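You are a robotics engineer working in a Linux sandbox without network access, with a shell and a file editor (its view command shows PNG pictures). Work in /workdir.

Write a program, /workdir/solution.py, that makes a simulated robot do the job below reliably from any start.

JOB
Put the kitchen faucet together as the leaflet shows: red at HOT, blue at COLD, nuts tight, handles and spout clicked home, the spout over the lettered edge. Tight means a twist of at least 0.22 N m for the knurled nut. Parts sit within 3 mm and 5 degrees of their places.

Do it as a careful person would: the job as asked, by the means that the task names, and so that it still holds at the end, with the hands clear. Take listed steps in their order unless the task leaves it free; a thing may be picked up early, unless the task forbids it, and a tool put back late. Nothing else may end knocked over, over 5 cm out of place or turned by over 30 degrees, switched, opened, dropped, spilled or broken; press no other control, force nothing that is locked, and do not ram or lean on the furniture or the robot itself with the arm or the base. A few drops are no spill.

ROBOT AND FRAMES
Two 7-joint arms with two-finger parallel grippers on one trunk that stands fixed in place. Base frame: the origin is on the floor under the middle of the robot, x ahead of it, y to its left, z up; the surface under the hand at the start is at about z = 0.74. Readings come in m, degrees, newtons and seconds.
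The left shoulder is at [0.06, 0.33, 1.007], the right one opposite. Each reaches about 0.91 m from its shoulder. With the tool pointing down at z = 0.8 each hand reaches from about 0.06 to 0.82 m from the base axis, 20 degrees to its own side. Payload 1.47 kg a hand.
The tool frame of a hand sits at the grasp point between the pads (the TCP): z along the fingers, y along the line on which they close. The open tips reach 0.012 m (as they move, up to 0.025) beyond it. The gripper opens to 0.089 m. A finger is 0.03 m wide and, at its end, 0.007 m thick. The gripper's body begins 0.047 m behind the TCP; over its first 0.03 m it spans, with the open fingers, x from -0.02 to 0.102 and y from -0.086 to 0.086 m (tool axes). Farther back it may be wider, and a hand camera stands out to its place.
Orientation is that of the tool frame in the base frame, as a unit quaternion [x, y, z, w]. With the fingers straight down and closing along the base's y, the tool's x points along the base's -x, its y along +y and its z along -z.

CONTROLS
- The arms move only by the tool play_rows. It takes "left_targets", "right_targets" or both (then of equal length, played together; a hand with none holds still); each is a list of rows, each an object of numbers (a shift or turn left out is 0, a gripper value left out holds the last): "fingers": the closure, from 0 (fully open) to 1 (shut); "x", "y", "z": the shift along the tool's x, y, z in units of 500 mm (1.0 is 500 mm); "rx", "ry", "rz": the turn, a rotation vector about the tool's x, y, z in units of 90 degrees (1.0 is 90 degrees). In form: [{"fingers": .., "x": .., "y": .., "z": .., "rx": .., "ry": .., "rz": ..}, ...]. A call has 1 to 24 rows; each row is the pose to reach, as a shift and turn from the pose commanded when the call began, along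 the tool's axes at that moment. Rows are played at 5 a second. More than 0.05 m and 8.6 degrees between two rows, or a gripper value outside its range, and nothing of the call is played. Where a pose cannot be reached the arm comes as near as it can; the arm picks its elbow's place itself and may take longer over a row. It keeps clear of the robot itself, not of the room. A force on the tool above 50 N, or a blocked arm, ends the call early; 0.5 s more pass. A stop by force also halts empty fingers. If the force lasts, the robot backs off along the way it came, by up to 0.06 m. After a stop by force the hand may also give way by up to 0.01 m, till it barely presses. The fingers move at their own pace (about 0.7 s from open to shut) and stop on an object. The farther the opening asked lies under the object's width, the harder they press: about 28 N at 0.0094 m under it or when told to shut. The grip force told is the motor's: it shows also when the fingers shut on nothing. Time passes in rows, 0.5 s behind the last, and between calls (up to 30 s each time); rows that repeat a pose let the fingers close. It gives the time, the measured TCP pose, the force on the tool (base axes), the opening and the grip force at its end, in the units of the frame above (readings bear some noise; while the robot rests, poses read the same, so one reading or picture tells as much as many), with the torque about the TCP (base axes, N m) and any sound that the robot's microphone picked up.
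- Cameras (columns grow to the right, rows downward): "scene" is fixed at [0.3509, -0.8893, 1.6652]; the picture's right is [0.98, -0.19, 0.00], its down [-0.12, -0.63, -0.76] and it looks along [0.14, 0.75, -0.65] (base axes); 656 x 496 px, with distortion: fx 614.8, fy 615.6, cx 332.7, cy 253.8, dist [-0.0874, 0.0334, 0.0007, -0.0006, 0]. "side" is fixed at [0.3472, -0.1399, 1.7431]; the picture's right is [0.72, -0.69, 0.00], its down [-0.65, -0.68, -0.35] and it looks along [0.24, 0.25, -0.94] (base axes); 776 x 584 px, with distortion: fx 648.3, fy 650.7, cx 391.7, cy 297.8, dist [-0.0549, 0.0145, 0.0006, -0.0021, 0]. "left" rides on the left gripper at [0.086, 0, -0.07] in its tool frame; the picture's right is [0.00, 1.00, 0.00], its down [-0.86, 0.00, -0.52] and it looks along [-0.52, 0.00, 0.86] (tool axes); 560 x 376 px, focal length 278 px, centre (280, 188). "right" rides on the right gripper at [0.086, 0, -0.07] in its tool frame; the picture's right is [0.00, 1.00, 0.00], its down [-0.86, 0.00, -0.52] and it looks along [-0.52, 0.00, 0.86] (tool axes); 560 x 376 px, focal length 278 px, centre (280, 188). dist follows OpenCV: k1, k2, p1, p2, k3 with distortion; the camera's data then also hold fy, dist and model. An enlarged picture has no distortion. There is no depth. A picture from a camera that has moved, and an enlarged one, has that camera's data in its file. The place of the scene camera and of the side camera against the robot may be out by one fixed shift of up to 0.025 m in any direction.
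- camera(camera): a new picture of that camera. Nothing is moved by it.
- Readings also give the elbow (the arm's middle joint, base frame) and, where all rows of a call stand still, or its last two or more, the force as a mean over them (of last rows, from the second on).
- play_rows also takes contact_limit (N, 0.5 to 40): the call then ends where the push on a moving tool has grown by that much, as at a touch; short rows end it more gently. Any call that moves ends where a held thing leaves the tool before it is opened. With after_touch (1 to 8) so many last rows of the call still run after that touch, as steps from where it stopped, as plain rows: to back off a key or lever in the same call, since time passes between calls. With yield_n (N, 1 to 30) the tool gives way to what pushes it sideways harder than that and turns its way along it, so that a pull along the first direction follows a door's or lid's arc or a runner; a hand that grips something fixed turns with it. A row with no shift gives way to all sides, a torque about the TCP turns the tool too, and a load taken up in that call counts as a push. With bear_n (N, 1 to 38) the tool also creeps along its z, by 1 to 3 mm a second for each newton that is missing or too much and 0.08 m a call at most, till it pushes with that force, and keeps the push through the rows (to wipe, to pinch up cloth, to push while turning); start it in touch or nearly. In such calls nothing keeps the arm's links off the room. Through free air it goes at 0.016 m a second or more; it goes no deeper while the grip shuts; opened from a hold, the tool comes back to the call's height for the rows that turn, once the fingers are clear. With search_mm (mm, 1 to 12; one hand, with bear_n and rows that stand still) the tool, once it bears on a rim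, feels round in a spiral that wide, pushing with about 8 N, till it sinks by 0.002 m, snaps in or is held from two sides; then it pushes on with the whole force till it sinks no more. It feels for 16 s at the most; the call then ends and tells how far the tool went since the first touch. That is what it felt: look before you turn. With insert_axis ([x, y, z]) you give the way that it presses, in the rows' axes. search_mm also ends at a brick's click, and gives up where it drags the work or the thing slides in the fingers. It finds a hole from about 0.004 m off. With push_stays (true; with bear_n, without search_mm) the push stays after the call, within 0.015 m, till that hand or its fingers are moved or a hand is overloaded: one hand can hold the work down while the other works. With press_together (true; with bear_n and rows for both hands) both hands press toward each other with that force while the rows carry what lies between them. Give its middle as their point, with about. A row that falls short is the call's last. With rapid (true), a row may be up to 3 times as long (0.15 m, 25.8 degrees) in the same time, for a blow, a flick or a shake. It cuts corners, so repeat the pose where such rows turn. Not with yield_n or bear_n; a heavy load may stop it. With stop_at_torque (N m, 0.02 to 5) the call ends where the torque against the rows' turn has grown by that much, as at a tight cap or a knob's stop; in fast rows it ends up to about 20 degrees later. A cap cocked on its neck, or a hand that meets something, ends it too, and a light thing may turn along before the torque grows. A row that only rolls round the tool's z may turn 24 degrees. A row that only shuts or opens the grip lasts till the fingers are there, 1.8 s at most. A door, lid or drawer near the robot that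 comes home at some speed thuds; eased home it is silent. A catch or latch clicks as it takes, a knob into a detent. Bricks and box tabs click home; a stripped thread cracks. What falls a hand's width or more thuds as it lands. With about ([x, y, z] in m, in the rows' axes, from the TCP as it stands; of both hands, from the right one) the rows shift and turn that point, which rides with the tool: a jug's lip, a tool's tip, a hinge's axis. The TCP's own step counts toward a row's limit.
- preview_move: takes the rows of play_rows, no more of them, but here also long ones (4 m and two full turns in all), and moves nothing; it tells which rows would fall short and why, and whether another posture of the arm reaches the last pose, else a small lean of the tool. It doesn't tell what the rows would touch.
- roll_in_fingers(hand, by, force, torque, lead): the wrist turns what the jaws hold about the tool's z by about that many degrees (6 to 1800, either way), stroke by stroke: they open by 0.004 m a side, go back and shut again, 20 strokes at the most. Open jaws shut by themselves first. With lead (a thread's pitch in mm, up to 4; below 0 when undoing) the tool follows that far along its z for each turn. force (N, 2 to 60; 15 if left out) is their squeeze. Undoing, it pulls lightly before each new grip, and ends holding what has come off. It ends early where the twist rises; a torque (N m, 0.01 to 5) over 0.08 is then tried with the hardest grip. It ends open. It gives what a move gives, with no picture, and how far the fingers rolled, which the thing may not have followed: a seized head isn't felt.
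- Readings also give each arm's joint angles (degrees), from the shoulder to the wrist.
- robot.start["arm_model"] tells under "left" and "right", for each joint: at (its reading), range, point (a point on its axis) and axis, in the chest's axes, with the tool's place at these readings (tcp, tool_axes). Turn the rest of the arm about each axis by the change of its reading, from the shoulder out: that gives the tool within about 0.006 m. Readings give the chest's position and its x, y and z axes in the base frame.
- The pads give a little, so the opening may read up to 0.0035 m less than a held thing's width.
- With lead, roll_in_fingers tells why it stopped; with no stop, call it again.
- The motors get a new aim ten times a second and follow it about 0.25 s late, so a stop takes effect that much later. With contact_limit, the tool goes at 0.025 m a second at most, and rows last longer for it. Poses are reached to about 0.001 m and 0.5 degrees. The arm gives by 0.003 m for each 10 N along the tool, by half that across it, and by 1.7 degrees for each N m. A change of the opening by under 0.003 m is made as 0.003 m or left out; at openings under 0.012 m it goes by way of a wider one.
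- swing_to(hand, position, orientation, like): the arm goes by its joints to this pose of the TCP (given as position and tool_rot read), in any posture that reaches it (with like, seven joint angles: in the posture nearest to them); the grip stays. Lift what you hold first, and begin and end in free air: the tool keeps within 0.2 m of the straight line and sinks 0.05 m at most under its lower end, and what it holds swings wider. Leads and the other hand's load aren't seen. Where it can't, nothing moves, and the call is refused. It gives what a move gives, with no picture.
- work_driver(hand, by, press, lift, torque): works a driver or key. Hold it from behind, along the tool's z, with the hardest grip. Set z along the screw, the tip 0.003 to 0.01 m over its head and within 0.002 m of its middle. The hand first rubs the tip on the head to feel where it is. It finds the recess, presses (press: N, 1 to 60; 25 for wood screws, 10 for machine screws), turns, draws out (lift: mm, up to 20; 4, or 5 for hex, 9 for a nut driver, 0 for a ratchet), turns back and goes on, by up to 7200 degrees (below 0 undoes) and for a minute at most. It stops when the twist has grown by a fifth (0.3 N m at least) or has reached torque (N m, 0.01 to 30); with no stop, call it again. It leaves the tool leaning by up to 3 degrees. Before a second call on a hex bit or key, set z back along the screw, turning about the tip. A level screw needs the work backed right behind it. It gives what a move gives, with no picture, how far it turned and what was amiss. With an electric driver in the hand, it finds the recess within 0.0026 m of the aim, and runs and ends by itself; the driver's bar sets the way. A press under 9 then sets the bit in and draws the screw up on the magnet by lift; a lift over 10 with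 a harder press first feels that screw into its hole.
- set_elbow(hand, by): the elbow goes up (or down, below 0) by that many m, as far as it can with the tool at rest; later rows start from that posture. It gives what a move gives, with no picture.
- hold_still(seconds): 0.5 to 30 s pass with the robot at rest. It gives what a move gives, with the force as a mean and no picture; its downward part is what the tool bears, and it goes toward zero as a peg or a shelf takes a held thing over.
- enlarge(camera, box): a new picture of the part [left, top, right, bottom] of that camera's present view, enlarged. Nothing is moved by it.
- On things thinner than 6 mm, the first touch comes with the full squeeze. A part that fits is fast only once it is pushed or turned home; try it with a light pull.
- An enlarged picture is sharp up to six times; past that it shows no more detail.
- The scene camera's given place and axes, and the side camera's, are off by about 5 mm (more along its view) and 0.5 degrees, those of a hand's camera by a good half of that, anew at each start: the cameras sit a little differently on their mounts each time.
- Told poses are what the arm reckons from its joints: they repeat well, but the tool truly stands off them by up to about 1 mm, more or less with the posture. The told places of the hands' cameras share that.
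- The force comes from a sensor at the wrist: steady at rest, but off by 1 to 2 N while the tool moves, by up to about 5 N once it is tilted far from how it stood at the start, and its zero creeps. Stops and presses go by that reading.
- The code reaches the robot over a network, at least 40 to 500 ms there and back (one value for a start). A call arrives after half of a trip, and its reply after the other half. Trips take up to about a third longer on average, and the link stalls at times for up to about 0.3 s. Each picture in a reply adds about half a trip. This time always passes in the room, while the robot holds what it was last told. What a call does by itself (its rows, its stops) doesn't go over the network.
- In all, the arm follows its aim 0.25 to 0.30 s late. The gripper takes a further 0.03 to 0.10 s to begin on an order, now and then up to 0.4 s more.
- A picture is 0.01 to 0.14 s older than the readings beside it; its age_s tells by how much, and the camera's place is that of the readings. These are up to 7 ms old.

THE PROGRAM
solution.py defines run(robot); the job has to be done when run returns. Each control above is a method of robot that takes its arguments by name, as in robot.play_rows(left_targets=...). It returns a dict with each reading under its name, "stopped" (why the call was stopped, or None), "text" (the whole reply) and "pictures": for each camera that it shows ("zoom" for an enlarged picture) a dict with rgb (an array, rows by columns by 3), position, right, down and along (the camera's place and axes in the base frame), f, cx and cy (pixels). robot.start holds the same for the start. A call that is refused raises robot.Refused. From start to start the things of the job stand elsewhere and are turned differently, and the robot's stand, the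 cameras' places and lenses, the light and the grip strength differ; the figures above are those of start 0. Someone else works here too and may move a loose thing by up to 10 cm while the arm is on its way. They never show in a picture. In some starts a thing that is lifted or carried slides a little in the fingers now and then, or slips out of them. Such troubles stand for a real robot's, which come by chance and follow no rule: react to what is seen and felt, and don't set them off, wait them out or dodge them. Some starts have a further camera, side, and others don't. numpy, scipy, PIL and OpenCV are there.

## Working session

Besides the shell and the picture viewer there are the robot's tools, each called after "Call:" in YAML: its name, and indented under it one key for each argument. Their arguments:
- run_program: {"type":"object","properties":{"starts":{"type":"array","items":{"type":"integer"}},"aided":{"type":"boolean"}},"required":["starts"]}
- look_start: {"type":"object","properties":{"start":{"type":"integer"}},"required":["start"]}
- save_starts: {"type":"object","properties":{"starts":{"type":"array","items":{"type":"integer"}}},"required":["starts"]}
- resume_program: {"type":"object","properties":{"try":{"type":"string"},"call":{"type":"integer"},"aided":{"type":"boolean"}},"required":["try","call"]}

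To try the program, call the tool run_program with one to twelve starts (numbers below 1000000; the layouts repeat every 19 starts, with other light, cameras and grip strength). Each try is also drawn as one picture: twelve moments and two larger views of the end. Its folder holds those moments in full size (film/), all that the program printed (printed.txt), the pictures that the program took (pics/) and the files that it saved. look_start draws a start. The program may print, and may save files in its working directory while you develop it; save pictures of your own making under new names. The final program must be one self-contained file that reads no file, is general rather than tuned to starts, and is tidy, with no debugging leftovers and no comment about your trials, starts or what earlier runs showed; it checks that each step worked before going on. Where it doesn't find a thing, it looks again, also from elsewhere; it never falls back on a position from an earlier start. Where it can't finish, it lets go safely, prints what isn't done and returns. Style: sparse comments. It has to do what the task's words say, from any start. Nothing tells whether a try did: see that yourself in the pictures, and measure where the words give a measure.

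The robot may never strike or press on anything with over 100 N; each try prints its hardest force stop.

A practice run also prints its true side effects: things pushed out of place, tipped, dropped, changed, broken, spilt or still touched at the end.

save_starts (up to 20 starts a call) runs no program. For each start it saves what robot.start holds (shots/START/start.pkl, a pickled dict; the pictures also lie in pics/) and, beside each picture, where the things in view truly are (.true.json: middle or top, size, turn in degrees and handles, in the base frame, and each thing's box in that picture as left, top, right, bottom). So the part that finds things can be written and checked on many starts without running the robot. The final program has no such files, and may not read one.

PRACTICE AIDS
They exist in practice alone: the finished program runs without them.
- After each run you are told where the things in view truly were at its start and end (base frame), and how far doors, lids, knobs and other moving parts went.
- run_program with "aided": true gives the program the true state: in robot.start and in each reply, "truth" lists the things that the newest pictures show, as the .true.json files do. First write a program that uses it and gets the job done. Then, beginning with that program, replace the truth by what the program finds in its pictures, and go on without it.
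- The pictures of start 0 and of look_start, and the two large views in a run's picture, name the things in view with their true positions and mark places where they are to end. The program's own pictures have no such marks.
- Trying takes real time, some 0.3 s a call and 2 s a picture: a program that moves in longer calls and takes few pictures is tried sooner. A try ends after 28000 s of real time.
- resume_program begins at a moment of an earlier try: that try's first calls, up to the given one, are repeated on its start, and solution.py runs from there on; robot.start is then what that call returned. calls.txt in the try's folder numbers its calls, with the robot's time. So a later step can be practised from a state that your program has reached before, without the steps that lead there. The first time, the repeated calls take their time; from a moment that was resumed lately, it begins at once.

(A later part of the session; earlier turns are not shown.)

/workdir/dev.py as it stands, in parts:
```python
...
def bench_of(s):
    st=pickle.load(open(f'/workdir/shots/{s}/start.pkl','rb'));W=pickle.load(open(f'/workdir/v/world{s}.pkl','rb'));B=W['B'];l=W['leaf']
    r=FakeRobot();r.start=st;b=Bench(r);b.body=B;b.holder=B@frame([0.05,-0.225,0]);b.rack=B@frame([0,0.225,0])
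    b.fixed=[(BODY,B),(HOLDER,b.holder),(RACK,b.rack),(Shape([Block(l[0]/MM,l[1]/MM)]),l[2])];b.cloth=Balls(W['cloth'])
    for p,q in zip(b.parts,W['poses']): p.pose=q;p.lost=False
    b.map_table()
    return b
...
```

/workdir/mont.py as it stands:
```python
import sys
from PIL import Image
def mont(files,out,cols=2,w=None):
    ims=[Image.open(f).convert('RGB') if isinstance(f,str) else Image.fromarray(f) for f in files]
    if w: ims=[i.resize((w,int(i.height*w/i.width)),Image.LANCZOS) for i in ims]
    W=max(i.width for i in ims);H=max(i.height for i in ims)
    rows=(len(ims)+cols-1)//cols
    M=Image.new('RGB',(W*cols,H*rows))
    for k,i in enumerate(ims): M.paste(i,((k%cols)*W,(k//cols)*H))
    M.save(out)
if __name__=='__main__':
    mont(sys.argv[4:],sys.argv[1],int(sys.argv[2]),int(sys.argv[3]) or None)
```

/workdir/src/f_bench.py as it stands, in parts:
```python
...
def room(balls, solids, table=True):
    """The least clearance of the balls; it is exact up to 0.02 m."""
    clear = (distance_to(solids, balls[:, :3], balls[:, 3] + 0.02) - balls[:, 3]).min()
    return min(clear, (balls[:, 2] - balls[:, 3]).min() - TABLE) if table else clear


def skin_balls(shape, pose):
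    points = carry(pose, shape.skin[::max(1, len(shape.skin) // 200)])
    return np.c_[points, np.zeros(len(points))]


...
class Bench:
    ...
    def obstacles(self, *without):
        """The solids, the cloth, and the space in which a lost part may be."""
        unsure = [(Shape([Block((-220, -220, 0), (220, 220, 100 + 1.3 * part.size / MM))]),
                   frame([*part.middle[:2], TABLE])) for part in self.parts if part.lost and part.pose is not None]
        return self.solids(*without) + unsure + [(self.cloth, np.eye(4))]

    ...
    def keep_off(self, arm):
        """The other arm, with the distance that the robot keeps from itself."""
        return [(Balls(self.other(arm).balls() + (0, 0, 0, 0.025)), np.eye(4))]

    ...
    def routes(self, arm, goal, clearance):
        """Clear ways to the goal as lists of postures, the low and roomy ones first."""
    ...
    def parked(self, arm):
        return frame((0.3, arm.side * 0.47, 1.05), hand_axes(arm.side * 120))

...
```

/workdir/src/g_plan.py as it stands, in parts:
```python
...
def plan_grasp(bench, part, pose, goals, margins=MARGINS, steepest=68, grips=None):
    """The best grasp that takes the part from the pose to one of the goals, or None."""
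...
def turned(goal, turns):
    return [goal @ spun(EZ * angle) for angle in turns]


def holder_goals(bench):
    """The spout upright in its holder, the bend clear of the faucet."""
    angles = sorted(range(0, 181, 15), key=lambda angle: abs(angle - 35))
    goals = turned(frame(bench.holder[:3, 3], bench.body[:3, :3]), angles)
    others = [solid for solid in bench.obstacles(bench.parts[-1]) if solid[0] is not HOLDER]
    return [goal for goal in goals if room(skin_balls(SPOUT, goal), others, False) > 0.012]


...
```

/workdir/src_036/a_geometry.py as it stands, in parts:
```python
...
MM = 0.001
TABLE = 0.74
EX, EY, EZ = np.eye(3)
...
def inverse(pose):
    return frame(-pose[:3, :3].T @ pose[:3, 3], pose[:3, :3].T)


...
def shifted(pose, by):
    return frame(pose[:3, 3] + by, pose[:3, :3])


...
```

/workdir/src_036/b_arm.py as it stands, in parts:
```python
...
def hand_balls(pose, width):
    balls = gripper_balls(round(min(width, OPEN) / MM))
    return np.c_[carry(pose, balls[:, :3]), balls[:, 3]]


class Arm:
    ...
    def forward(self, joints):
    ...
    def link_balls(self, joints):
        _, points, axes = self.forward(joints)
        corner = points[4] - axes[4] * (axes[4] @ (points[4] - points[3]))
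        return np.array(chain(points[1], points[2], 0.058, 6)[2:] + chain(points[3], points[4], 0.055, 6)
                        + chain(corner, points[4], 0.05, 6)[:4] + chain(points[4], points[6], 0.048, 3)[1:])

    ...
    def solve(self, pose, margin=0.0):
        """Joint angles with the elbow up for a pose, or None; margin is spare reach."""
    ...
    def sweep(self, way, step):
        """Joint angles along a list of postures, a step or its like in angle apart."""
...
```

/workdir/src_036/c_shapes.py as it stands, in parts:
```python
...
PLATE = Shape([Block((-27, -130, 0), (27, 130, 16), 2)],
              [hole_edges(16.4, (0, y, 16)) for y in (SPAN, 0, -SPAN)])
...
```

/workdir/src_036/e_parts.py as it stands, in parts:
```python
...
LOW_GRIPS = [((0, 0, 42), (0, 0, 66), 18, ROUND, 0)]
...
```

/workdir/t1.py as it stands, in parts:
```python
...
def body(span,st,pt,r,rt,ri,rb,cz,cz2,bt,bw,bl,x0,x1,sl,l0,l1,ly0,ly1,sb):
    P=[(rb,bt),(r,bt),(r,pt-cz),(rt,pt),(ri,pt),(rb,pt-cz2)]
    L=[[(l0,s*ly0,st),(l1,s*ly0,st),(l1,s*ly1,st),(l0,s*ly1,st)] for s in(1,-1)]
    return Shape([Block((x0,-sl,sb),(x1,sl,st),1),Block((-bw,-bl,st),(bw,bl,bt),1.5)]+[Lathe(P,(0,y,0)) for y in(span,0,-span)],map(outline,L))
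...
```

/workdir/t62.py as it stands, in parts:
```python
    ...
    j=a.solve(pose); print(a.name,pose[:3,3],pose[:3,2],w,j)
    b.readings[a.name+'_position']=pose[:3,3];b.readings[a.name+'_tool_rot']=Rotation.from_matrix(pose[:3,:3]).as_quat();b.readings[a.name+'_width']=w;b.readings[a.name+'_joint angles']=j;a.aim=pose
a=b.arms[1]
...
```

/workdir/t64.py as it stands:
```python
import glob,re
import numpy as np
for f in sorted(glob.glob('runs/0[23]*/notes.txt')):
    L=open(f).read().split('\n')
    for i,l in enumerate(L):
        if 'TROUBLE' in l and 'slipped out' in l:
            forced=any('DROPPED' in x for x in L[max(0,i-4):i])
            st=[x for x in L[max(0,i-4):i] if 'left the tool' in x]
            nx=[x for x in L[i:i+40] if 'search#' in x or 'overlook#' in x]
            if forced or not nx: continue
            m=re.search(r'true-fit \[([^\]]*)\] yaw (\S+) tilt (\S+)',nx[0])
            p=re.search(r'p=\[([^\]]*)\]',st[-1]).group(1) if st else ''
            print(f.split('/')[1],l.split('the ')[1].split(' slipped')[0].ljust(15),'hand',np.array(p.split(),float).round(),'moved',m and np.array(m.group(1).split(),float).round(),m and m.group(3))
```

Call:
run_program:
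  starts: [96,99,105,106,107,108,109,110,111,112,113,92]
  aided: true

```text
start 96: the program ran to its end; ended at 1531 s after 829 calls; force stops 0; side effects: none; picture: runs/038_start96/film.png
truly, at the start (base frame, m): deck plate middle [0.52, -0.065, 0.748], turned -87.0 degrees; hot cartridge middle [0.757, -0.075, 0.768], turned 91.0 degrees; cold cartridge middle [0.571, 0.26, 0.768], turned 178.0 degrees; spout collar middle [0.434, -0.051, 0.752], turned 34.0 degrees; knurled nut middle [0.527, 0.192, 0.75], turned -52.0 degrees; red capped handle middle [0.492, -0.251, 0.757], turned -84.0 degrees; knurled nut middle [0.476, 0.113, 0.75], turned -170.0 degrees; blue capped handle middle [0.59, -0.267, 0.757], turned -75.0 degrees; faucet spout middle [0.744, -0.249, 0.755], turned 169.0 degrees
truly, at the end (base frame, m): deck plate middle [0.65, -0.02, 0.798], turned -90.0 degrees; hot cartridge middle [0.65, 0.082, 0.83], turned 98.0 degrees; cold cartridge middle [0.65, -0.122, 0.83], turned 179.0 degrees; spout collar middle [0.65, -0.021, 0.818], turned 29.0 degrees; knurled nut middle [0.65, -0.122, 0.827], turned -51.0 degrees; red capped handle middle [0.65, 0.082, 0.857], turned -89.0 degrees; knurled nut middle [0.65, 0.082, 0.827], turned -168.0 degrees; blue capped handle middle [0.65, -0.122, 0.857], turned -91.0 degrees; faucet spout middle [0.604, -0.02, 0.9], turned -90.0 degrees; folded blue t-shirt middle [0.611, -0.5, 0.769], turned -89.0 degrees; folded blue t-shirt middle [0.607, -0.498, 0.749], turned -91.0 degrees
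the spout slipped out of the fingers
the cold nut is not where it was
the faucet is together

start 99: the program ran to its end; ended at 1522 s after 730 calls; force stops 0; side effects: none; picture: runs/038_start99/film.png
truly, at the start (base frame, m): deck plate middle [0.531, 0.05, 0.748], turned -96.0 degrees; hot cartridge middle [0.747, 0.068, 0.768], turned -24.0 degrees; cold cartridge middle [0.55, 0.233, 0.768], turned -97.0 degrees; spout collar middle [0.438, -0.023, 0.752], turned -154.0 degrees; knurled nut middle [0.543, 0.305, 0.75], turned -80.0 degrees; red capped handle middle [0.421, -0.15, 0.757], turned -4.0 degrees; knurled nut middle [0.482, 0.231, 0.75], turned 109.0 degrees; blue capped handle middle [0.507, -0.14, 0.757], turned 39.0 degrees; faucet spout middle [0.585, -0.098, 0.765], turned -149.0 degrees
truly, at the end (base frame, m): deck plate middle [0.651, 0.029, 0.798], turned -90.0 degrees; hot cartridge middle [0.65, 0.132, 0.83], turned -18.0 degrees; cold cartridge middle [0.65, -0.072, 0.83], turned -99.0 degrees; spout collar middle [0.65, 0.03, 0.818], turned -163.0 degrees; knurled nut middle [0.65, -0.072, 0.827], turned -77.0 degrees; red capped handle middle [0.65, 0.132, 0.857], turned 0.0 degrees; knurled nut middle [0.65, 0.132, 0.827], turned 110.0 degrees; blue capped handle middle [0.65, -0.072, 0.857], turned 0.0 degrees; faucet spout middle [0.605, 0.03, 0.9], turned -90.0 degrees; folded blue t-shirt middle [0.611, -0.45, 0.769], turned -89.0 degrees; folded blue t-shirt middle [0.607, -0.448, 0.749], turned -91.0 degrees
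the faucet is together

start 105: the program ran to its end; ended at 1366 s after 714 calls; force stops 0; side effects: none; picture: runs/038_start105/film.png
truly, at the start (base frame, m): deck plate middle [0.581, 0.118, 0.748], turned -82.0 degrees; hot cartridge middle [0.689, 0.261, 0.768], turned -108.0 degrees; cold cartridge middle [0.779, 0.057, 0.768], turned 51.0 degrees; spout collar middle [0.488, 0.045, 0.752], turned -43.0 degrees; knurled nut middle [0.475, 0.239, 0.75], turned 64.0 degrees; red capped handle middle [0.476, -0.155, 0.757], turned 133.0 degrees; knurled nut middle [0.475, 0.12, 0.75], turned -115.0 degrees; blue capped handle middle [0.573, -0.133, 0.757], turned -162.0 degrees; faucet spout middle [0.608, -0.048, 0.763], turned 39.0 degrees
truly, at the end (base frame, m): deck plate middle [0.701, 0.08, 0.798], turned -90.0 degrees; hot cartridge middle [0.7, 0.182, 0.83], turned -107.0 degrees; cold cartridge middle [0.7, -0.021, 0.83], turned 49.0 degrees; spout collar middle [0.7, 0.08, 0.818], turned -47.0 degrees; knurled nut middle [0.7, -0.022, 0.827], turned 44.0 degrees; red capped handle middle [0.7, 0.182, 0.857], turned 91.0 degrees; knurled nut middle [0.7, 0.182, 0.827], turned -118.0 degrees; blue capped handle middle [0.7, -0.021, 0.857], turned -180.0 degrees; faucet spout middle [0.654, 0.08, 0.9], turned -90.0 degrees
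the faucet is together

start 106: the program ran to its end; ended at 1775 s after 875 calls; force stops 0; side effects: none; picture: runs/038_start106/film.png
truly, at the start (base frame, m): deck plate middle [0.519, 0.002, 0.748], turned -88.0 degrees; hot cartridge middle [0.505, 0.217, 0.768], turned 51.0 degrees; cold cartridge middle [0.42, 0.147, 0.768], turned 90.0 degrees; spout collar middle [0.417, -0.026, 0.752], turned -88.0 degrees; knurled nut middle [0.435, 0.238, 0.75], turned 175.0 degrees; red capped handle middle [0.415, -0.102, 0.757], turned -29.0 degrees; knurled nut middle [0.419, 0.078, 0.75], turned -64.0 degrees; blue capped handle middle [0.463, -0.262, 0.757], turned 148.0 degrees; faucet spout middle [0.6, -0.276, 0.755], turned -148.0 degrees
truly, at the end (base frame, m): deck plate middle [0.649, -0.02, 0.798], turned -90.0 degrees; hot cartridge middle [0.65, 0.081, 0.83], turned 51.0 degrees; cold cartridge middle [0.649, -0.122, 0.83], turned 88.0 degrees; spout collar middle [0.65, -0.02, 0.818], turned -93.0 degrees; knurled nut middle [0.65, -0.122, 0.827], turned 171.0 degrees; red capped handle middle [0.65, 0.081, 0.857], turned 1.0 degrees; knurled nut middle [0.65, 0.082, 0.827], turned -73.0 degrees; blue capped handle middle [0.649, -0.122, 0.857], turned 179.0 degrees; faucet spout middle [0.605, -0.021, 0.9], turned -89.0 degrees; folded blue t-shirt middle [0.612, -0.505, 0.769], turned -89.0 degrees; folded blue t-shirt middle [0.607, -0.499, 0.749], turned -91.0 degrees
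the deck plate slipped out of the fingers
the deck plate could not be reached
the cold handle slipped out of the fingers
the faucet is together

start 107: the program ran to its end; ended at 1668 s after 863 calls; force stops 0; side effects: none; picture: runs/038_start107/film.png
truly, at the start (base frame, m): deck plate middle [0.543, -0.152, 0.748], turned 92.0 degrees; hot cartridge middle [0.721, -0.089, 0.768], turned 133.0 degrees; cold cartridge middle [0.709, 0.147, 0.768], turned -147.0 degrees; spout collar middle [0.457, -0.099, 0.752], turned 112.0 degrees; knurled nut middle [0.512, 0.065, 0.75], turned 93.0 degrees; red capped handle middle [0.444, -0.274, 0.757], turned -27.0 degrees; knurled nut middle [0.433, 0.045, 0.75], turned 126.0 degrees; blue capped handle middle [0.478, -0.373, 0.757], turned -127.0 degrees; faucet spout middle [0.706, -0.279, 0.777], turned 152.0 degrees
truly, at the end (base frame, m): deck plate middle [0.65, -0.12, 0.798], turned 90.0 degrees; hot cartridge middle [0.65, -0.019, 0.83], turned 134.0 degrees; cold cartridge middle [0.65, -0.222, 0.83], turned -156.0 degrees; spout collar middle [0.65, -0.12, 0.818], turned 109.0 degrees; knurled nut middle [0.65, -0.222, 0.827], turned 98.0 degrees; red capped handle middle [0.65, -0.019, 0.857], turned -90.0 degrees; knurled nut middle [0.65, -0.018, 0.827], turned 118.0 degrees; blue capped handle middle [0.65, -0.222, 0.857], turned -90.0 degrees; faucet spout middle [0.604, -0.12, 0.9], turned -90.0 degrees; folded blue t-shirt middle [0.611, -0.6, 0.769], turned -89.0 degrees; folded blue t-shirt middle [0.607, -0.598, 0.749], turned -91.0 degrees
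the hot handle slipped out of the fingers
the faucet is together

start 108: the program ran to its end; ended at 1427 s after 806 calls; force stops 0; side effects: none; picture: runs/038_start108/film.png
truly, at the start (base frame, m): deck plate middle [0.574, -0.002, 0.748], turned -94.0 degrees; hot cartridge middle [0.808, 0.291, 0.768], turned -33.0 degrees; cold cartridge middle [0.776, 0.219, 0.768], turned -70.0 degrees; spout collar middle [0.627, -0.211, 0.752], turned -23.0 degrees; knurled nut middle [0.585, 0.185, 0.75], turned 116.0 degrees; red capped handle middle [0.487, -0.127, 0.757], turned 179.0 degrees; knurled nut middle [0.479, 0.141, 0.75], turned 88.0 degrees; blue capped handle middle [0.523, -0.209, 0.757], turned 116.0 degrees; faucet spout middle [0.719, -0.12, 0.777], turned 129.0 degrees
truly, at the end (base frame, m): deck plate middle [0.7, 0.031, 0.798], turned 90.0 degrees; hot cartridge middle [0.699, 0.132, 0.83], turned -33.0 degrees; cold cartridge middle [0.7, -0.071, 0.83], turned -76.0 degrees; spout collar middle [0.7, 0.031, 0.818], turned -20.0 degrees; knurled nut middle [0.7, 0.132, 0.827], turned 106.0 degrees; red capped handle middle [0.699, 0.132, 0.857], turned 179.0 degrees; knurled nut middle [0.7, -0.072, 0.827], turned 79.0 degrees; blue capped handle middle [0.7, -0.071, 0.857], turned 90.0 degrees; faucet spout middle [0.654, 0.03, 0.9], turned -90.0 degrees; folded blue t-shirt middle [0.65, -0.468, 0.769], turned -89.0 degrees; folded blue t-shirt middle [0.645, -0.465, 0.749], turned -92.0 degrees
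the faucet is together

start 109: the program ran to its end; ended at 1588 s after 824 calls; force stops 0; side effects: none; picture: runs/038_start109/film.png
truly, at the start (base frame, m): deck plate middle [0.539, -0.138, 0.748], turned -84.0 degrees; hot cartridge middle [0.736, 0.114, 0.768], turned 84.0 degrees; cold cartridge middle [0.697, 0.01, 0.768], turned -30.0 degrees; spout collar middle [0.588, -0.357, 0.752], turned 128.0 degrees; knurled nut middle [0.494, 0.077, 0.75], turned -33.0 degrees; red capped handle middle [0.443, -0.288, 0.757], turned -107.0 degrees; knurled nut middle [0.453, -0.001, 0.75], turned 132.0 degrees; blue capped handle middle [0.488, -0.404, 0.757], turned 80.0 degrees; faucet spout middle [0.767, -0.351, 0.765], turned 178.0 degrees
truly, at the end (base frame, m): deck plate middle [0.651, -0.169, 0.798], turned -90.0 degrees; hot cartridge middle [0.649, -0.068, 0.83], turned 90.0 degrees; cold cartridge middle [0.65, -0.272, 0.83], turned -25.0 degrees; spout collar middle [0.65, -0.171, 0.818], turned 135.0 degrees; knurled nut middle [0.65, -0.068, 0.827], turned -35.0 degrees; red capped handle middle [0.649, -0.068, 0.857], turned -90.0 degrees; knurled nut middle [0.65, -0.272, 0.827], turned 125.0 degrees; blue capped handle middle [0.65, -0.272, 0.857], turned 90.0 degrees; faucet spout middle [0.604, -0.171, 0.9], turned -89.0 degrees; folded blue t-shirt middle [0.611, -0.65, 0.769], turned -89.0 degrees
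the deck plate slipped out of the fingers
the hot handle slipped out of the fingers
the faucet is together

start 110: the program ran to its end; ended at 1547 s after 826 calls; force stops 0; side effects: none; picture: runs/038_start110/film.png
truly, at the start (base frame, m): deck plate middle [0.543, -0.141, 0.748], turned -91.0 degrees; hot cartridge middle [0.711, 0.057, 0.768], turned 111.0 degrees; cold cartridge middle [0.464, -0.036, 0.768], turned -79.0 degrees; spout collar middle [0.412, -0.106, 0.752], turned -114.0 degrees; knurled nut middle [0.493, 0.12, 0.75], turned -73.0 degrees; red capped handle middle [0.436, -0.282, 0.757], turned -93.0 degrees; knurled nut middle [0.409, 0.044, 0.75], turned -4.0 degrees; blue capped handle middle [0.467, -0.374, 0.757], turned -172.0 degrees; faucet spout middle [0.559, -0.234, 0.767], turned 0.0 degrees
truly, at the end (base frame, m): deck plate middle [0.651, -0.12, 0.798], turned -90.0 degrees; hot cartridge middle [0.65, -0.018, 0.83], turned 107.0 degrees; cold cartridge middle [0.649, -0.222, 0.83], turned -85.0 degrees; spout collar middle [0.65, -0.119, 0.818], turned -120.0 degrees; knurled nut middle [0.65, -0.018, 0.827], turned -79.0 degrees; red capped handle middle [0.65, -0.018, 0.857], turned -90.0 degrees; knurled nut middle [0.65, -0.222, 0.827], turned -9.0 degrees; blue capped handle middle [0.649, -0.222, 0.857], turned -180.0 degrees; faucet spout middle [0.604, -0.12, 0.9], turned -90.0 degrees; folded blue t-shirt middle [0.611, -0.6, 0.769], turned -89.0 degrees; folded blue t-shirt middle [0.607, -0.598, 0.749], turned -91.0 degrees
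the hot handle slipped out of the fingers
the faucet is together

start 111: the program ran to its end; ended at 1386 s after 684 calls; force stops 0; side effects: none; picture: runs/038_start111/film.png
truly, at the start (base frame, m): deck plate middle [0.509, -0.09, 0.748], turned -87.0 degrees; hot cartridge middle [0.817, 0.194, 0.768], turned 148.0 degrees; cold cartridge middle [0.732, 0.092, 0.768], turned 122.0 degrees; spout collar middle [0.519, 0.118, 0.752], turned -94.0 degrees; knurled nut middle [0.443, 0.131, 0.75], turned -69.0 degrees; red capped handle middle [0.419, -0.17, 0.757], turned 107.0 degrees; knurled nut middle [0.419, -0.057, 0.75], turned -129.0 degrees; blue capped handle middle [0.443, -0.296, 0.757], turned -60.0 degrees; faucet spout middle [0.511, -0.238, 0.761], turned 36.0 degrees
truly, at the end (base frame, m): deck plate middle [0.65, -0.07, 0.798], turned -90.0 degrees; hot cartridge middle [0.65, 0.032, 0.83], turned 149.0 degrees; cold cartridge middle [0.65, -0.172, 0.83], turned 98.0 degrees; spout collar middle [0.65, -0.07, 0.818], turned -96.0 degrees; knurled nut middle [0.65, -0.172, 0.827], turned -75.0 degrees; red capped handle middle [0.65, 0.032, 0.857], turned 90.0 degrees; knurled nut middle [0.65, 0.032, 0.827], turned -138.0 degrees; blue capped handle middle [0.65, -0.172, 0.857], turned -91.0 degrees; faucet spout middle [0.604, -0.07, 0.9], turned -90.0 degrees; folded blue t-shirt middle [0.612, -0.55, 0.769], turned -89.0 degrees; folded blue t-shirt middle [0.607, -0.548, 0.749], turned -91.0 degrees
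the faucet is together

start 112: the program ran to its end; ended at 1926 s after 930 calls; force stops 0; side effects: none; picture: runs/038_start112/film.png
truly, at the start (base frame, m): deck plate middle [0.538, 0.107, 0.748], turned -87.0 degrees; hot cartridge middle [0.586, 0.304, 0.768], turned 94.0 degrees; cold cartridge middle [0.737, 0.132, 0.768], turned -48.0 degrees; spout collar middle [0.443, 0.054, 0.752], turned -2.0 degrees; knurled nut middle [0.516, 0.341, 0.75], turned 99.0 degrees; red capped handle middle [0.435, -0.062, 0.757], turned 106.0 degrees; knurled nut middle [0.432, 0.291, 0.75], turned 26.0 degrees; blue capped handle middle [0.508, -0.06, 0.757], turned -120.0 degrees; faucet spout middle [0.587, -0.128, 0.755], turned 12.0 degrees
truly, at the end (base frame, m): deck plate middle [0.651, 0.129, 0.798], turned -90.0 degrees; hot cartridge middle [0.65, 0.232, 0.83], turned 99.0 degrees; cold cartridge middle [0.65, 0.028, 0.83], turned -43.0 degrees; spout collar middle [0.65, 0.129, 0.818], turned -14.0 degrees; knurled nut middle [0.65, 0.028, 0.827], turned 102.0 degrees; red capped handle middle [0.65, 0.232, 0.857], turned 90.0 degrees; knurled nut middle [0.65, 0.232, 0.827], turned 27.0 degrees; blue capped handle middle [0.65, 0.028, 0.857], turned -89.0 degrees; faucet spout middle [0.605, 0.13, 0.9], turned -90.0 degrees; folded blue t-shirt middle [0.612, -0.351, 0.769], turned -89.0 degrees; folded blue t-shirt middle [0.607, -0.349, 0.749], turned -91.0 degrees
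the hot nut slipped out of the fingers
the cold handle was missed
the collar slipped out of the fingers
the faucet is together

start 113: the program ran to its end; ended at 1461 s after 796 calls; force stops 0; side effects: none; picture: runs/038_start113/film.png
truly, at the start (base frame, m): deck plate middle [0.545, 0.059, 0.748], turned -89.0 degrees; hot cartridge middle [0.419, 0.313, 0.768], turned 34.0 degrees; cold cartridge middle [0.71, 0.257, 0.768], turned -31.0 degrees; spout collar middle [0.468, 0.13, 0.752], turned 77.0 degrees; knurled nut middle [0.494, 0.313, 0.75], turned 69.0 degrees; red capped handle middle [0.452, 0.001, 0.757], turned -71.0 degrees; knurled nut middle [0.45, 0.2, 0.75], turned -90.0 degrees; blue capped handle middle [0.441, -0.163, 0.757], turned -155.0 degrees; faucet spout middle [0.526, -0.103, 0.758], turned -139.0 degrees
truly, at the end (base frame, m): deck plate middle [0.651, 0.08, 0.798], turned -90.0 degrees; hot cartridge middle [0.65, 0.182, 0.83], turned 36.0 degrees; cold cartridge middle [0.65, -0.022, 0.83], turned -32.0 degrees; spout collar middle [0.65, 0.079, 0.818], turned 73.0 degrees; knurled nut middle [0.65, 0.182, 0.827], turned 71.0 degrees; red capped handle middle [0.65, 0.182, 0.857], turned -90.0 degrees; knurled nut middle [0.65, -0.022, 0.827], turned -93.0 degrees; blue capped handle middle [0.65, -0.022, 0.857], turned -180.0 degrees; faucet spout middle [0.605, 0.08, 0.9], turned -90.0 degrees; folded blue t-shirt middle [0.611, -0.4, 0.769], turned -89.0 degrees; folded blue t-shirt middle [0.607, -0.398, 0.749], turned -91.0 degrees
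the deck plate could not be drawn out
the faucet is together

start 92: the program ran to its end; ended at 1501 s after 769 calls; force stops 0; side effects: none; picture: runs/038_start92/film.png
truly, at the start (base frame, m): deck plate middle [0.509, -0.09, 0.748], turned -88.0 degrees; hot cartridge middle [0.817, 0.193, 0.768], turned 148.0 degrees; cold cartridge middle [0.732, 0.091, 0.768], turned 122.0 degrees; spout collar middle [0.519, 0.118, 0.752], turned -94.0 degrees; knurled nut middle [0.443, 0.131, 0.75], turned -69.0 degrees; red capped handle middle [0.419, -0.17, 0.757], turned 107.0 degrees; knurled nut middle [0.418, -0.058, 0.75], turned -129.0 degrees; blue capped handle middle [0.443, -0.297, 0.757], turned -60.0 degrees; faucet spout middle [0.511, -0.238, 0.761], turned 36.0 degrees
truly, at the end (base frame, m): deck plate middle [0.651, -0.07, 0.798], turned -90.0 degrees; hot cartridge middle [0.65, 0.032, 0.83], turned 149.0 degrees; cold cartridge middle [0.65, -0.172, 0.83], turned 99.0 degrees; spout collar middle [0.65, -0.07, 0.818], turned -98.0 degrees; knurled nut middle [0.65, -0.172, 0.827], turned -71.0 degrees; red capped handle middle [0.65, 0.032, 0.857], turned 90.0 degrees; knurled nut middle [0.65, 0.032, 0.827], turned -56.0 degrees; blue capped handle middle [0.65, -0.172, 0.857], turned -91.0 degrees; faucet spout middle [0.604, -0.071, 0.9], turned -89.0 degrees; folded blue t-shirt middle [0.611, -0.55, 0.769], turned -89.0 degrees; folded blue t-shirt middle [0.607, -0.548, 0.749], turned -91.0 degrees
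the hot nut slipped out of the fingers
the faucet is together
```

```bash
cd /workdir && cp final_036.py solution.py
```

```text
(no output)
```

```bash
cd /workdir && for s in 96 106 112 113; do echo "=== $s"; grep -v "register\|  push\|rolled\|travel" runs/038_start$s/notes.txt | grep -B5 -A6 "could not be\|was missed\|is not where" | cut -c1-210; done; grep -c "no clear way\|no vantage\|short" runs/038_*/notes.txt
```

```text
=== 96
  review#17 hot nut s=0.43 d=[0.19 0.83 5.5 ] r=[ 0.   -0.   -0.42] yaw -0.3 tilt 0.0 | true-fit [-0.56  0.74  0.65] yaw -164.0 tilt 0
  review#18 hot nut s=0.45 d=[ 0.21  0.48 -0.29] r=[ 0.    0.   -0.35] yaw -0.5 tilt 0.0 | true-fit [-0.58  1.09  0.44] yaw -168.0 tilt 0
   DONE hot nut 761.700
   take cold nut right 0.064 [0. 0. 0.] 0.000 0.000 [ 0.65 -0.12  0.82]
  confirm#19 cold nut s=0.00 d=[ 0.38 -0.13  0.  ] r=[0. 0. 0.] yaw -2.6 tilt 0.0 | true-fit [-27.11  45.61   0.15] yaw -56.0 tilt 0
   TROUBLE the cold nut is not where it was
  search#20 cold nut s=0.00 d=[0. 0. 0.] r=[0. 0. 0.] yaw -2.6 tilt 0.0 | true-fit [-26.73  45.48   0.15] yaw -56.0 tilt 0
  in place#21 cold nut s=0.00 d=[ 0.08  6.22 -0.29] r=[ 0.    0.   -0.02] yaw -2.7 tilt 0.0 | true-fit [-26.81  39.25   0.44] yaw -56.0 tilt 0
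  inspect#21 cold nut s=0.36 d=[-25.76  45.41  -1.01] r=[ 0.    0.   11.23] yaw 8.6 tilt 0.0 | true-fit [-0.96  0.06  1.16] yaw -56.0 tilt 0
   take cold nut right 0.064 [0. 0. 0.] 8.000 8.000 [ 0.65 -0.12  0.82]
  confirm#22 cold nut s=0.43 d=[0.01 0.   0.  ] r=[0. 0. 0.] yaw 8.6 tilt 0.0 | true-fit [-0.97  0.06  0.15] yaw -56.0 tilt 0
   gripped 0.041 0.042 27.8 [ 0.1 -0.8  0.6]
=== 106
  search#4 deck plate s=0.00 d=[0. 0. 0.] r=[0. 0. 0.] yaw 1.9 tilt 0.2 | true-fit [  0.94   0.   -92.2 ] yaw -87.0 tilt 0
  in place#5 deck plate s=0.37 d=[  0.46   0.1  -92.04] r=[-0.    0.16  0.67] yaw 2.6 tilt 0.0 | true-fit [ 0.49 -0.1  -0.17] yaw -87.0 tilt 0
   take deck plate left 0.066 [0. 0. 0.] 0.000 0.000 [ 0.65 -0.02  0.79]
  confirm#5 deck plate s=0.51 d=[-0.11  0.02  0.  ] r=[-0. -0. -0.] yaw 2.6 tilt 0.0 | true-fit [ 0.6  -0.12  0.  ] yaw -87.0 tilt 0
    [left play_rows t=368 p=[521.7   1.3 775. ]] stopped in row 6 (left hand): touch | 
   TROUBLE the deck plate could not be reached
  search#6 deck plate s=0.00 d=[0. 0. 0.] r=[0. 0. 0.] yaw 2.6 tilt 0.0 | true-fit [ 23.6  -92.12   0.  ] yaw -88.0 tilt 0
  in place#7 deck plate s=0.06 d=[129.46 -21.6   48.11] r=[ 0.   -0.   -1.72] yaw 0.9 tilt 0.0 | true-fit [-105.86  -70.53  -48.11] yaw -88.0 tilt 0
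  inspect#7 deck plate s=0.39 d=[ 23.4  -91.43  -0.96] r=[ 0.   -0.   -0.16] yaw 2.4 tilt 0.0 | true-fit [ 0.2  -0.69  0.96] yaw -88.0 tilt 0
  confirm#8 deck plate s=0.56 d=[ 0.39 -0.19  0.  ] r=[0.   0.   0.03] yaw 2.5 tilt 0.0 | true-fit [-0.19 -0.5   0.  ] yaw -88.0 tilt 0
   drag [-24.25  14.     0.  ] [-107.28  107.28   33.83]
  confirm#9 deck plate s=0.55 d=[ 1.59 -2.59  0.  ] r=[ 0.   0.  -0.3] yaw 2.2 tilt 0.0 | true-fit [-0.54 -0.91  0.  ] yaw -88.0 tilt 0
=== 112
  review#26 hot handle s=0.27 d=[-0.36  0.28  0.41] r=[ 0.   0.  -0.2] yaw -0.1 tilt 0.0 | true-fit [ 0.11  0.68 -0.41] yaw 90.0 tilt 0
   DONE hot handle 1274.900
   take cold handle right 0.066 [0. 0. 0.] 0.000 0.000 [0.65 0.03 0.84]
  confirm#27 cold handle s=0.29 d=[-0.15  0.04  0.  ] r=[ 0.    0.   -0.14] yaw 59.7 tilt 0.0 | true-fit [-0.9   1.18  0.  ] yaw -121.0 tilt 0
   gripped 0.000 0.044 20.7 [ 0.  -0.2 -0.1]
   TROUBLE the cold handle was missed
  search#28 cold handle s=0.00 d=[0. 0. 0.] r=[0. 0. 0.] yaw 59.7 tilt 0.0 | true-fit [ 7.1  82.18  0.  ] yaw -109.0 tilt 0
  in place#29 cold handle s=0.03 d=[140.2   93.3   97.48] r=[ 0.    0.   27.44] yaw 87.1 tilt 0.0 | true-fit [-133.1   -11.12  -97.48] yaw -109.0 tilt 0
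  inspect#29 cold handle s=0.32 d=[ 7.15 82.66 -0.96] r=[ 0.    0.   11.29] yaw 71.0 tilt 0.0 | true-fit [-0.05 -0.48  0.96] yaw -109.0 tilt 0
   take cold handle left 0.066 [0. 0. 0.] 0.000 0.000 [0.65 0.03 0.84]
  confirm#30 cold handle s=0.29 d=[ 0.27 -0.48  0.  ] r=[0.   0.   0.25] yaw 71.2 tilt 0.0 | true-fit [-0.32 -0.    0.  ] yaw -109.0 tilt 0
   gripped 0.043 0.044 28.0 [0.1 0.2 1.2]
=== 113
   lowered -1.606 [2.16 0.04 0.49]
  review#2 spout s=0.30 d=[-3.25 -0.63 -2.21] r=[ 1.03 -2.2  -1.41] yaw 13.5 tilt 2.4 | true-fit [ 1.   -1.04  0.89] yaw -77.0 tilt 3
  confirm#3 deck plate s=0.50 d=[-0.12 -1.04  0.  ] r=[ 0.    0.   -0.03] yaw 0.9 tilt 0.0 | true-fit [0.11 0.39 0.  ] yaw -89.0 tilt 0
   drag [-24.25  14.     0.  ] [-107.28  107.28   33.83]
    [left play_rows t=271 p=[545.9  57.3 784.6]] stopped in row 4 (left hand): touch | 
   TROUBLE the deck plate could not be drawn out
  search#4 deck plate s=0.00 d=[0. 0. 0.] r=[0. 0. 0.] yaw 0.9 tilt 0.0 | true-fit [-1.89 57.39  0.  ] yaw -89.0 tilt 0
  in place#5 deck plate s=0.04 d=[-1.86  2.35  0.07] r=[0.   0.   0.24] yaw 1.1 tilt 0.0 | true-fit [-0.03 55.04 -0.07] yaw -89.0 tilt 0
  inspect#5 deck plate s=0.39 d=[-2.54 57.92 -0.38] r=[ 0.   0.  -0.2] yaw 0.7 tilt 0.0 | true-fit [ 0.65 -0.53  0.38] yaw -89.0 tilt 0
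  confirm#6 deck plate s=0.50 d=[ 0.29 -0.36  0.  ] r=[0.   0.   0.23] yaw 0.9 tilt 0.0 | true-fit [ 0.36 -0.17  0.  ] yaw -89.0 tilt 0
   drag [-19.32   5.18   0.  ] [-107.28  107.28   33.83]
  confirm#7 deck plate s=0.52 d=[-0.29 -2.89  0.  ] r=[0.   0.   0.55] yaw 1.5 tilt 0.0 | true-fit [-0.03 -0.46  0.  ] yaw -89.0 tilt 0
runs/038_start105/notes.txt:2
runs/038_start106/notes.txt:0
runs/038_start107/notes.txt:1
runs/038_start108/notes.txt:0
runs/038_start109/notes.txt:2
runs/038_start110/notes.txt:0
runs/038_start111/notes.txt:0
runs/038_start112/notes.txt:2
runs/038_start113/notes.txt:1
runs/038_start92/notes.txt:0
runs/038_start96/notes.txt:0
runs/038_start99/notes.txt:0
```

```bash
cd /workdir && grep "no clear way\|no vantage\|short" runs/038_*/notes.txt | cut -c1-250; python t64.py | grep ^038; echo; grep -h "rolled" runs/038_*/notes.txt | grep -v None | cut -c1-170 | awk '{$2="";$3="";print}' | cut -c1-110 | sort | uniq -c | sort -rn | head -8; grep -h -c snap runs/038_*/notes.txt | tr '\n' ' '; grep -h "crack\|pop" runs/038_*/notes.txt | head
```

```text
runs/038_start105/notes.txt:   no vantage right 4 0
runs/038_start105/notes.txt:   no vantage left 15 0
runs/038_start107/notes.txt:   no vantage left 2 0
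runs/038_start109/notes.txt:   no vantage left 0 0
runs/038_start109/notes.txt:   no vantage left 0 0
runs/038_start112/notes.txt:   no vantage right 0 0
runs/038_start112/notes.txt:   no vantage right 33 0
runs/038_start113/notes.txt:   no vantage right 7 0
038_start106 deck plate      hand [520.   1. 857.] moved [  1.   0. -92.] 0
038_start106 cold handle     hand [ 464. -261.  818.] moved [ 10. -13. -38.] 74
038_start107 hot handle      hand [ 536. -160.  891.] moved [ -98. -210. -112.] 74
038_start109 deck plate      hand [ 525. -110.  858.] moved [ -1.   0. -93.] 0
038_start109 hot handle      hand [ 443. -288.  807.] moved [  0.   5. -29.] 0
038_start110 hot handle      hand [ 509. -193.  830.] moved [-17. -87. -50.] 74
038_start112 hot nut         hand [433. 292. 809.] moved [ -6.  -0. -40.] 0
038_start112 collar          hand [500.  74. 819.] moved [-26. -15. -51.] 0
038_start92 hot nut         hand [547.  -9. 886.] moved [  12.   82. -117.] 0
038_start96 spout           hand [ 687. -305.  881.] moved [   5.  -33. -103.] 82

      1 rolled   the twist at the wrist rose to the torque asked for [1.98 1.62 0.8 ] [ 0.18 0.14 -25.61] 0.063 998.60
      1 rolled   the twist at the wrist rose to the torque asked for [1.1 1.24 0.8 ] [ -0.21 0.14 -18.67] 0.063 917.30
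      1 rolled   the twist at the wrist rose to the torque asked for [0.9 0.73 0. ] [ 0. 0. -26.11] 0.061 912.300
      1 rolled   the twist at the wrist rose to the torque asked for [0.42 0.65 0.2 ] [ 0.23 0.11 -2.41] 0.061 799.900
      1 rolled   the twist at the wrist rose to the torque asked for [0.27 1.18 0. ] [ 0.3 0.2 -1.03] 0.063 774.900
      1 rolled   the twist at the wrist rose to the torque asked for [0.14 0.89 0.4 ] [ 0.39 0.13 -2.66] 0.061 1045.40
      1 rolled   the twist at the wrist rose to the torque asked for [-1.65 -1.06 0. ] [ 0.04 0.16 -25.7 ] 0.062 806.3
      1 rolled   the twist at the wrist rose to the torque asked for [-1.22 1.05 0.7 ] [ 0.09 -0.21 -16.4 ] 0.063 743.
3 3 3 3 3 3 3 3 3 3 3 3 
```

```bash
cd /workdir && cat > t65.py <<'E'
# offline: carry routes of the small parts on all layouts, with their heights
from dev import *
def put(b,a,pose,w):
    R=b.readings;R[a.name+'_position']=pose[:3,3];R[a.name+'_tool_rot']=Rotation.from_matrix(pose[:3,:3]).as_quat();R[a.name+'_width']=w;R[a.name+'_joint angles']=a.solve(pose);a.aim=pose
LIFT=float(sys.argv[1])
for s in map(int,sys.argv[2:]):
    b=bench_of(s);sp=b.parts[-1];sp.pose=holder_goals(b)[0]
    for p in b.parts:
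        seat=b.body@p.seat
        for a in b.arms: put(b,a,b.parked(a),0)
        g=None if p.shape is PLATE else plan_grasp(b,p,p.pose,turned(seat,p.turns),grips=LOW_GRIPS if p is sp else None)
        if g:
            a=g.arm;a.load,a.held=p,inverse(g.pinch)
            hand=shifted(p.pose@g.pinch,g.way_out+(LIFT if p is not sp else 0.04)*EZ);put(b,a,hand,g.width);p.pose=hand@a.held
            goal=shifted(g.goal,p.lift*EZ)@g.pinch
            ob=b.obstacles(p)+b.keep_off(a)
            def clearance(j):
                pose=a.forward(j)[0]
                return room(np.vstack([hand_balls(pose,g.width),a.link_balls(j),skin_balls(p.shape,pose@a.held)]),ob)
            t=time.time();way=next(b.routes(a,goal,clearance),None);t=time.time()-t
            if way is None: print('R',s,p.name,'NONE')
            else:
                P=np.array([(a.forward(j)[0]@a.held)[:3,3] for j in a.sweep(way,0.005)])
                h=P[:,2]-TABLE;d=np.minimum(P[:,0]-(b.body[0,3]-0.27),b.body[1,3]+0.36-P[:,1]);ds=np.r_[0,np.linalg.norm(np.diff(P,axis=0),axis=1)]
                risk=np.exp(-np.maximum(d,0)/(1.4*h))
                Q=np.array([(a.forward(j)[0]@a.held)[:3,3] for j in way])
                print('R',s,p.name.replace(' ','_'),'%.4f %.3f %.3f %.1f'%((risk*ds).sum(),(risk*ds).sum()/ds.sum(),ds.sum(),t),len(way),((Q[:,2]-TABLE)/MM).round().astype(int).tolist(),((Q[:,0]-b.body[0,3])/MM).round().astype(int).tolist(),flush=True)
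            a.load=None
        p.pose=g.goal if g else seat;p.done=True
E
nproc; cat par.sh; (for s in $(seq 0 18); do echo $s; done) | xargs -P $(nproc) -n 1 python t65.py 0.04 > v/routes_old.txt; cat > t66.py <<'E'
import sys,collections,numpy as np
for f in sys.argv[1:]:
    C=collections.defaultdict(list)
    for l in open(f):
        w=l.split()
        if 'NONE' in l: print(l.strip());continue
        C[w[2].split('_')[-1]].append([float(x) for x in w[3:7]])
    print(f)
    for k,v in C.items(): print('  ',k,len(v),np.mean(v,0).round(3),'max t',np.max(v,0)[3])
E
python t66.py v/routes_old.txt; grep handle v/routes_old.txt | sort -k2 -n | head -12
```

```text
2
#!/bin/bash
(python $1 0 1 2 3 4 5 6 7 8 9 > o1.txt 2>&1 &  python $1 10 11 12 13 14 15 16 17 18 > o2.txt 2>&1; wait); cat o1.txt o2.txt
v/routes_old.txt
   cartridge 38 [0.054 0.18  0.278 0.834] max t 1.2
   nut 38 [0.095 0.281 0.34  0.666] max t 0.9
   handle 38 [0.084 0.269 0.31  0.682] max t 1.3
   collar 19 [0.081 0.26  0.31  0.642] max t 1.1
   spout 19 [0.071 0.197 0.363 1.505] max t 1.6
R 0 cold_handle 0.0673 0.273 0.247 0.8 15 [40, 60, 60, 90, 100, 120, 120, 120, 120, 120, 120, 130, 130, 130, 127] [-145, -145, -132, -120, -108, -96, -84, -72, -60, -48, -36, -24, -12, 0, 0]
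R 0 hot_handle 0.1012 0.272 0.372 0.6 15 [40, 40, 40, 40, 40, 90, 110, 120, 120, 120, 120, 130, 130, 130, 127] [-202, -202, -186, -169, -152, -135, -118, -101, -84, -67, -50, -34, -17, 0, 0]
R 1 cold_handle 0.0617 0.204 0.303 1.3 15 [40, 40, 40, 40, 90, 100, 110, 120, 120, 120, 120, 120, 127, 127, 127] [-60, -120, -115, -110, -105, -99, -94, -89, -82, -74, -64, -50, -29, 0, 0]
R 1 hot_handle 0.1106 0.274 0.404 0.7 15 [40, 40, 40, 90, 100, 120, 120, 120, 120, 120, 120, 120, 127, 127, 127] [-158, -158, -145, -132, -118, -105, -92, -79, -66, -53, -39, -26, -13, 0, 0]
R 2 cold_handle 0.0694 0.252 0.276 0.7 15 [40, 40, 40, 40, 40, 100, 120, 120, 120, 120, 120, 130, 130, 130, 127] [-180, -180, -165, -150, -135, -120, -105, -90, -75, -60, -45, -30, -15, 0, 0]
R 2 hot_handle 0.1042 0.283 0.368 0.6 15 [40, 40, 40, 40, 40, 40, 40, 110, 120, 120, 120, 130, 130, 130, 127] [-241, -241, -221, -201, -181, -161, -140, -120, -100, -80, -60, -40, -20, 0, 0]
R 3 cold_handle 0.0416 0.188 0.222 0.9 15 [40, 40, 40, 50, 110, 110, 110, 110, 110, 120, 130, 130, 130, 130, 127] [-78, -78, -71, -65, -59, -52, -46, -39, -33, -26, -20, -13, -7, 0, 0]
R 3 hot_handle 0.0937 0.279 0.336 0.7 15 [40, 40, 50, 60, 100, 110, 120, 120, 120, 120, 120, 130, 130, 130, 127] [-167, -167, -153, -139, -125, -111, -97, -83, -69, -55, -42, -28, -14, 0, 0]
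R 4 cold_handle 0.0547 0.252 0.217 0.7 15 [40, 40, 40, 90, 110, 110, 110, 110, 110, 120, 130, 130, 130, 130, 127] [-143, -143, -131, -119, -107, -95, -83, -71, -60, -48, -36, -24, -12, 0, 0]
R 4 hot_handle 0.1378 0.342 0.403 0.5 15 [40, 60, 60, 60, 60, 60, 100, 110, 120, 120, 120, 120, 127, 127, 127] [-229, -229, -209, -190, -171, -152, -133, -114, -95, -76, -57, -38, -19, 0, 0]
R 5 cold_handle 0.0572 0.274 0.209 0.8 15 [40, 80, 110, 130, 130, 130, 130, 130, 130, 130, 130, 130, 130, 130, 127] [-107, -107, -98, -89, -80, -71, -62, -54, -45, -36, -27, -18, -9, 0, 0]
R 5 hot_handle 0.0880 0.276 0.319 0.6 15 [40, 40, 40, 40, 40, 50, 100, 120, 120, 120, 120, 130, 130, 130, 127] [-217, -217, -199, -181, -163, -145, -126, -108, -90, -72, -54, -36, -18, 0, 0]
```

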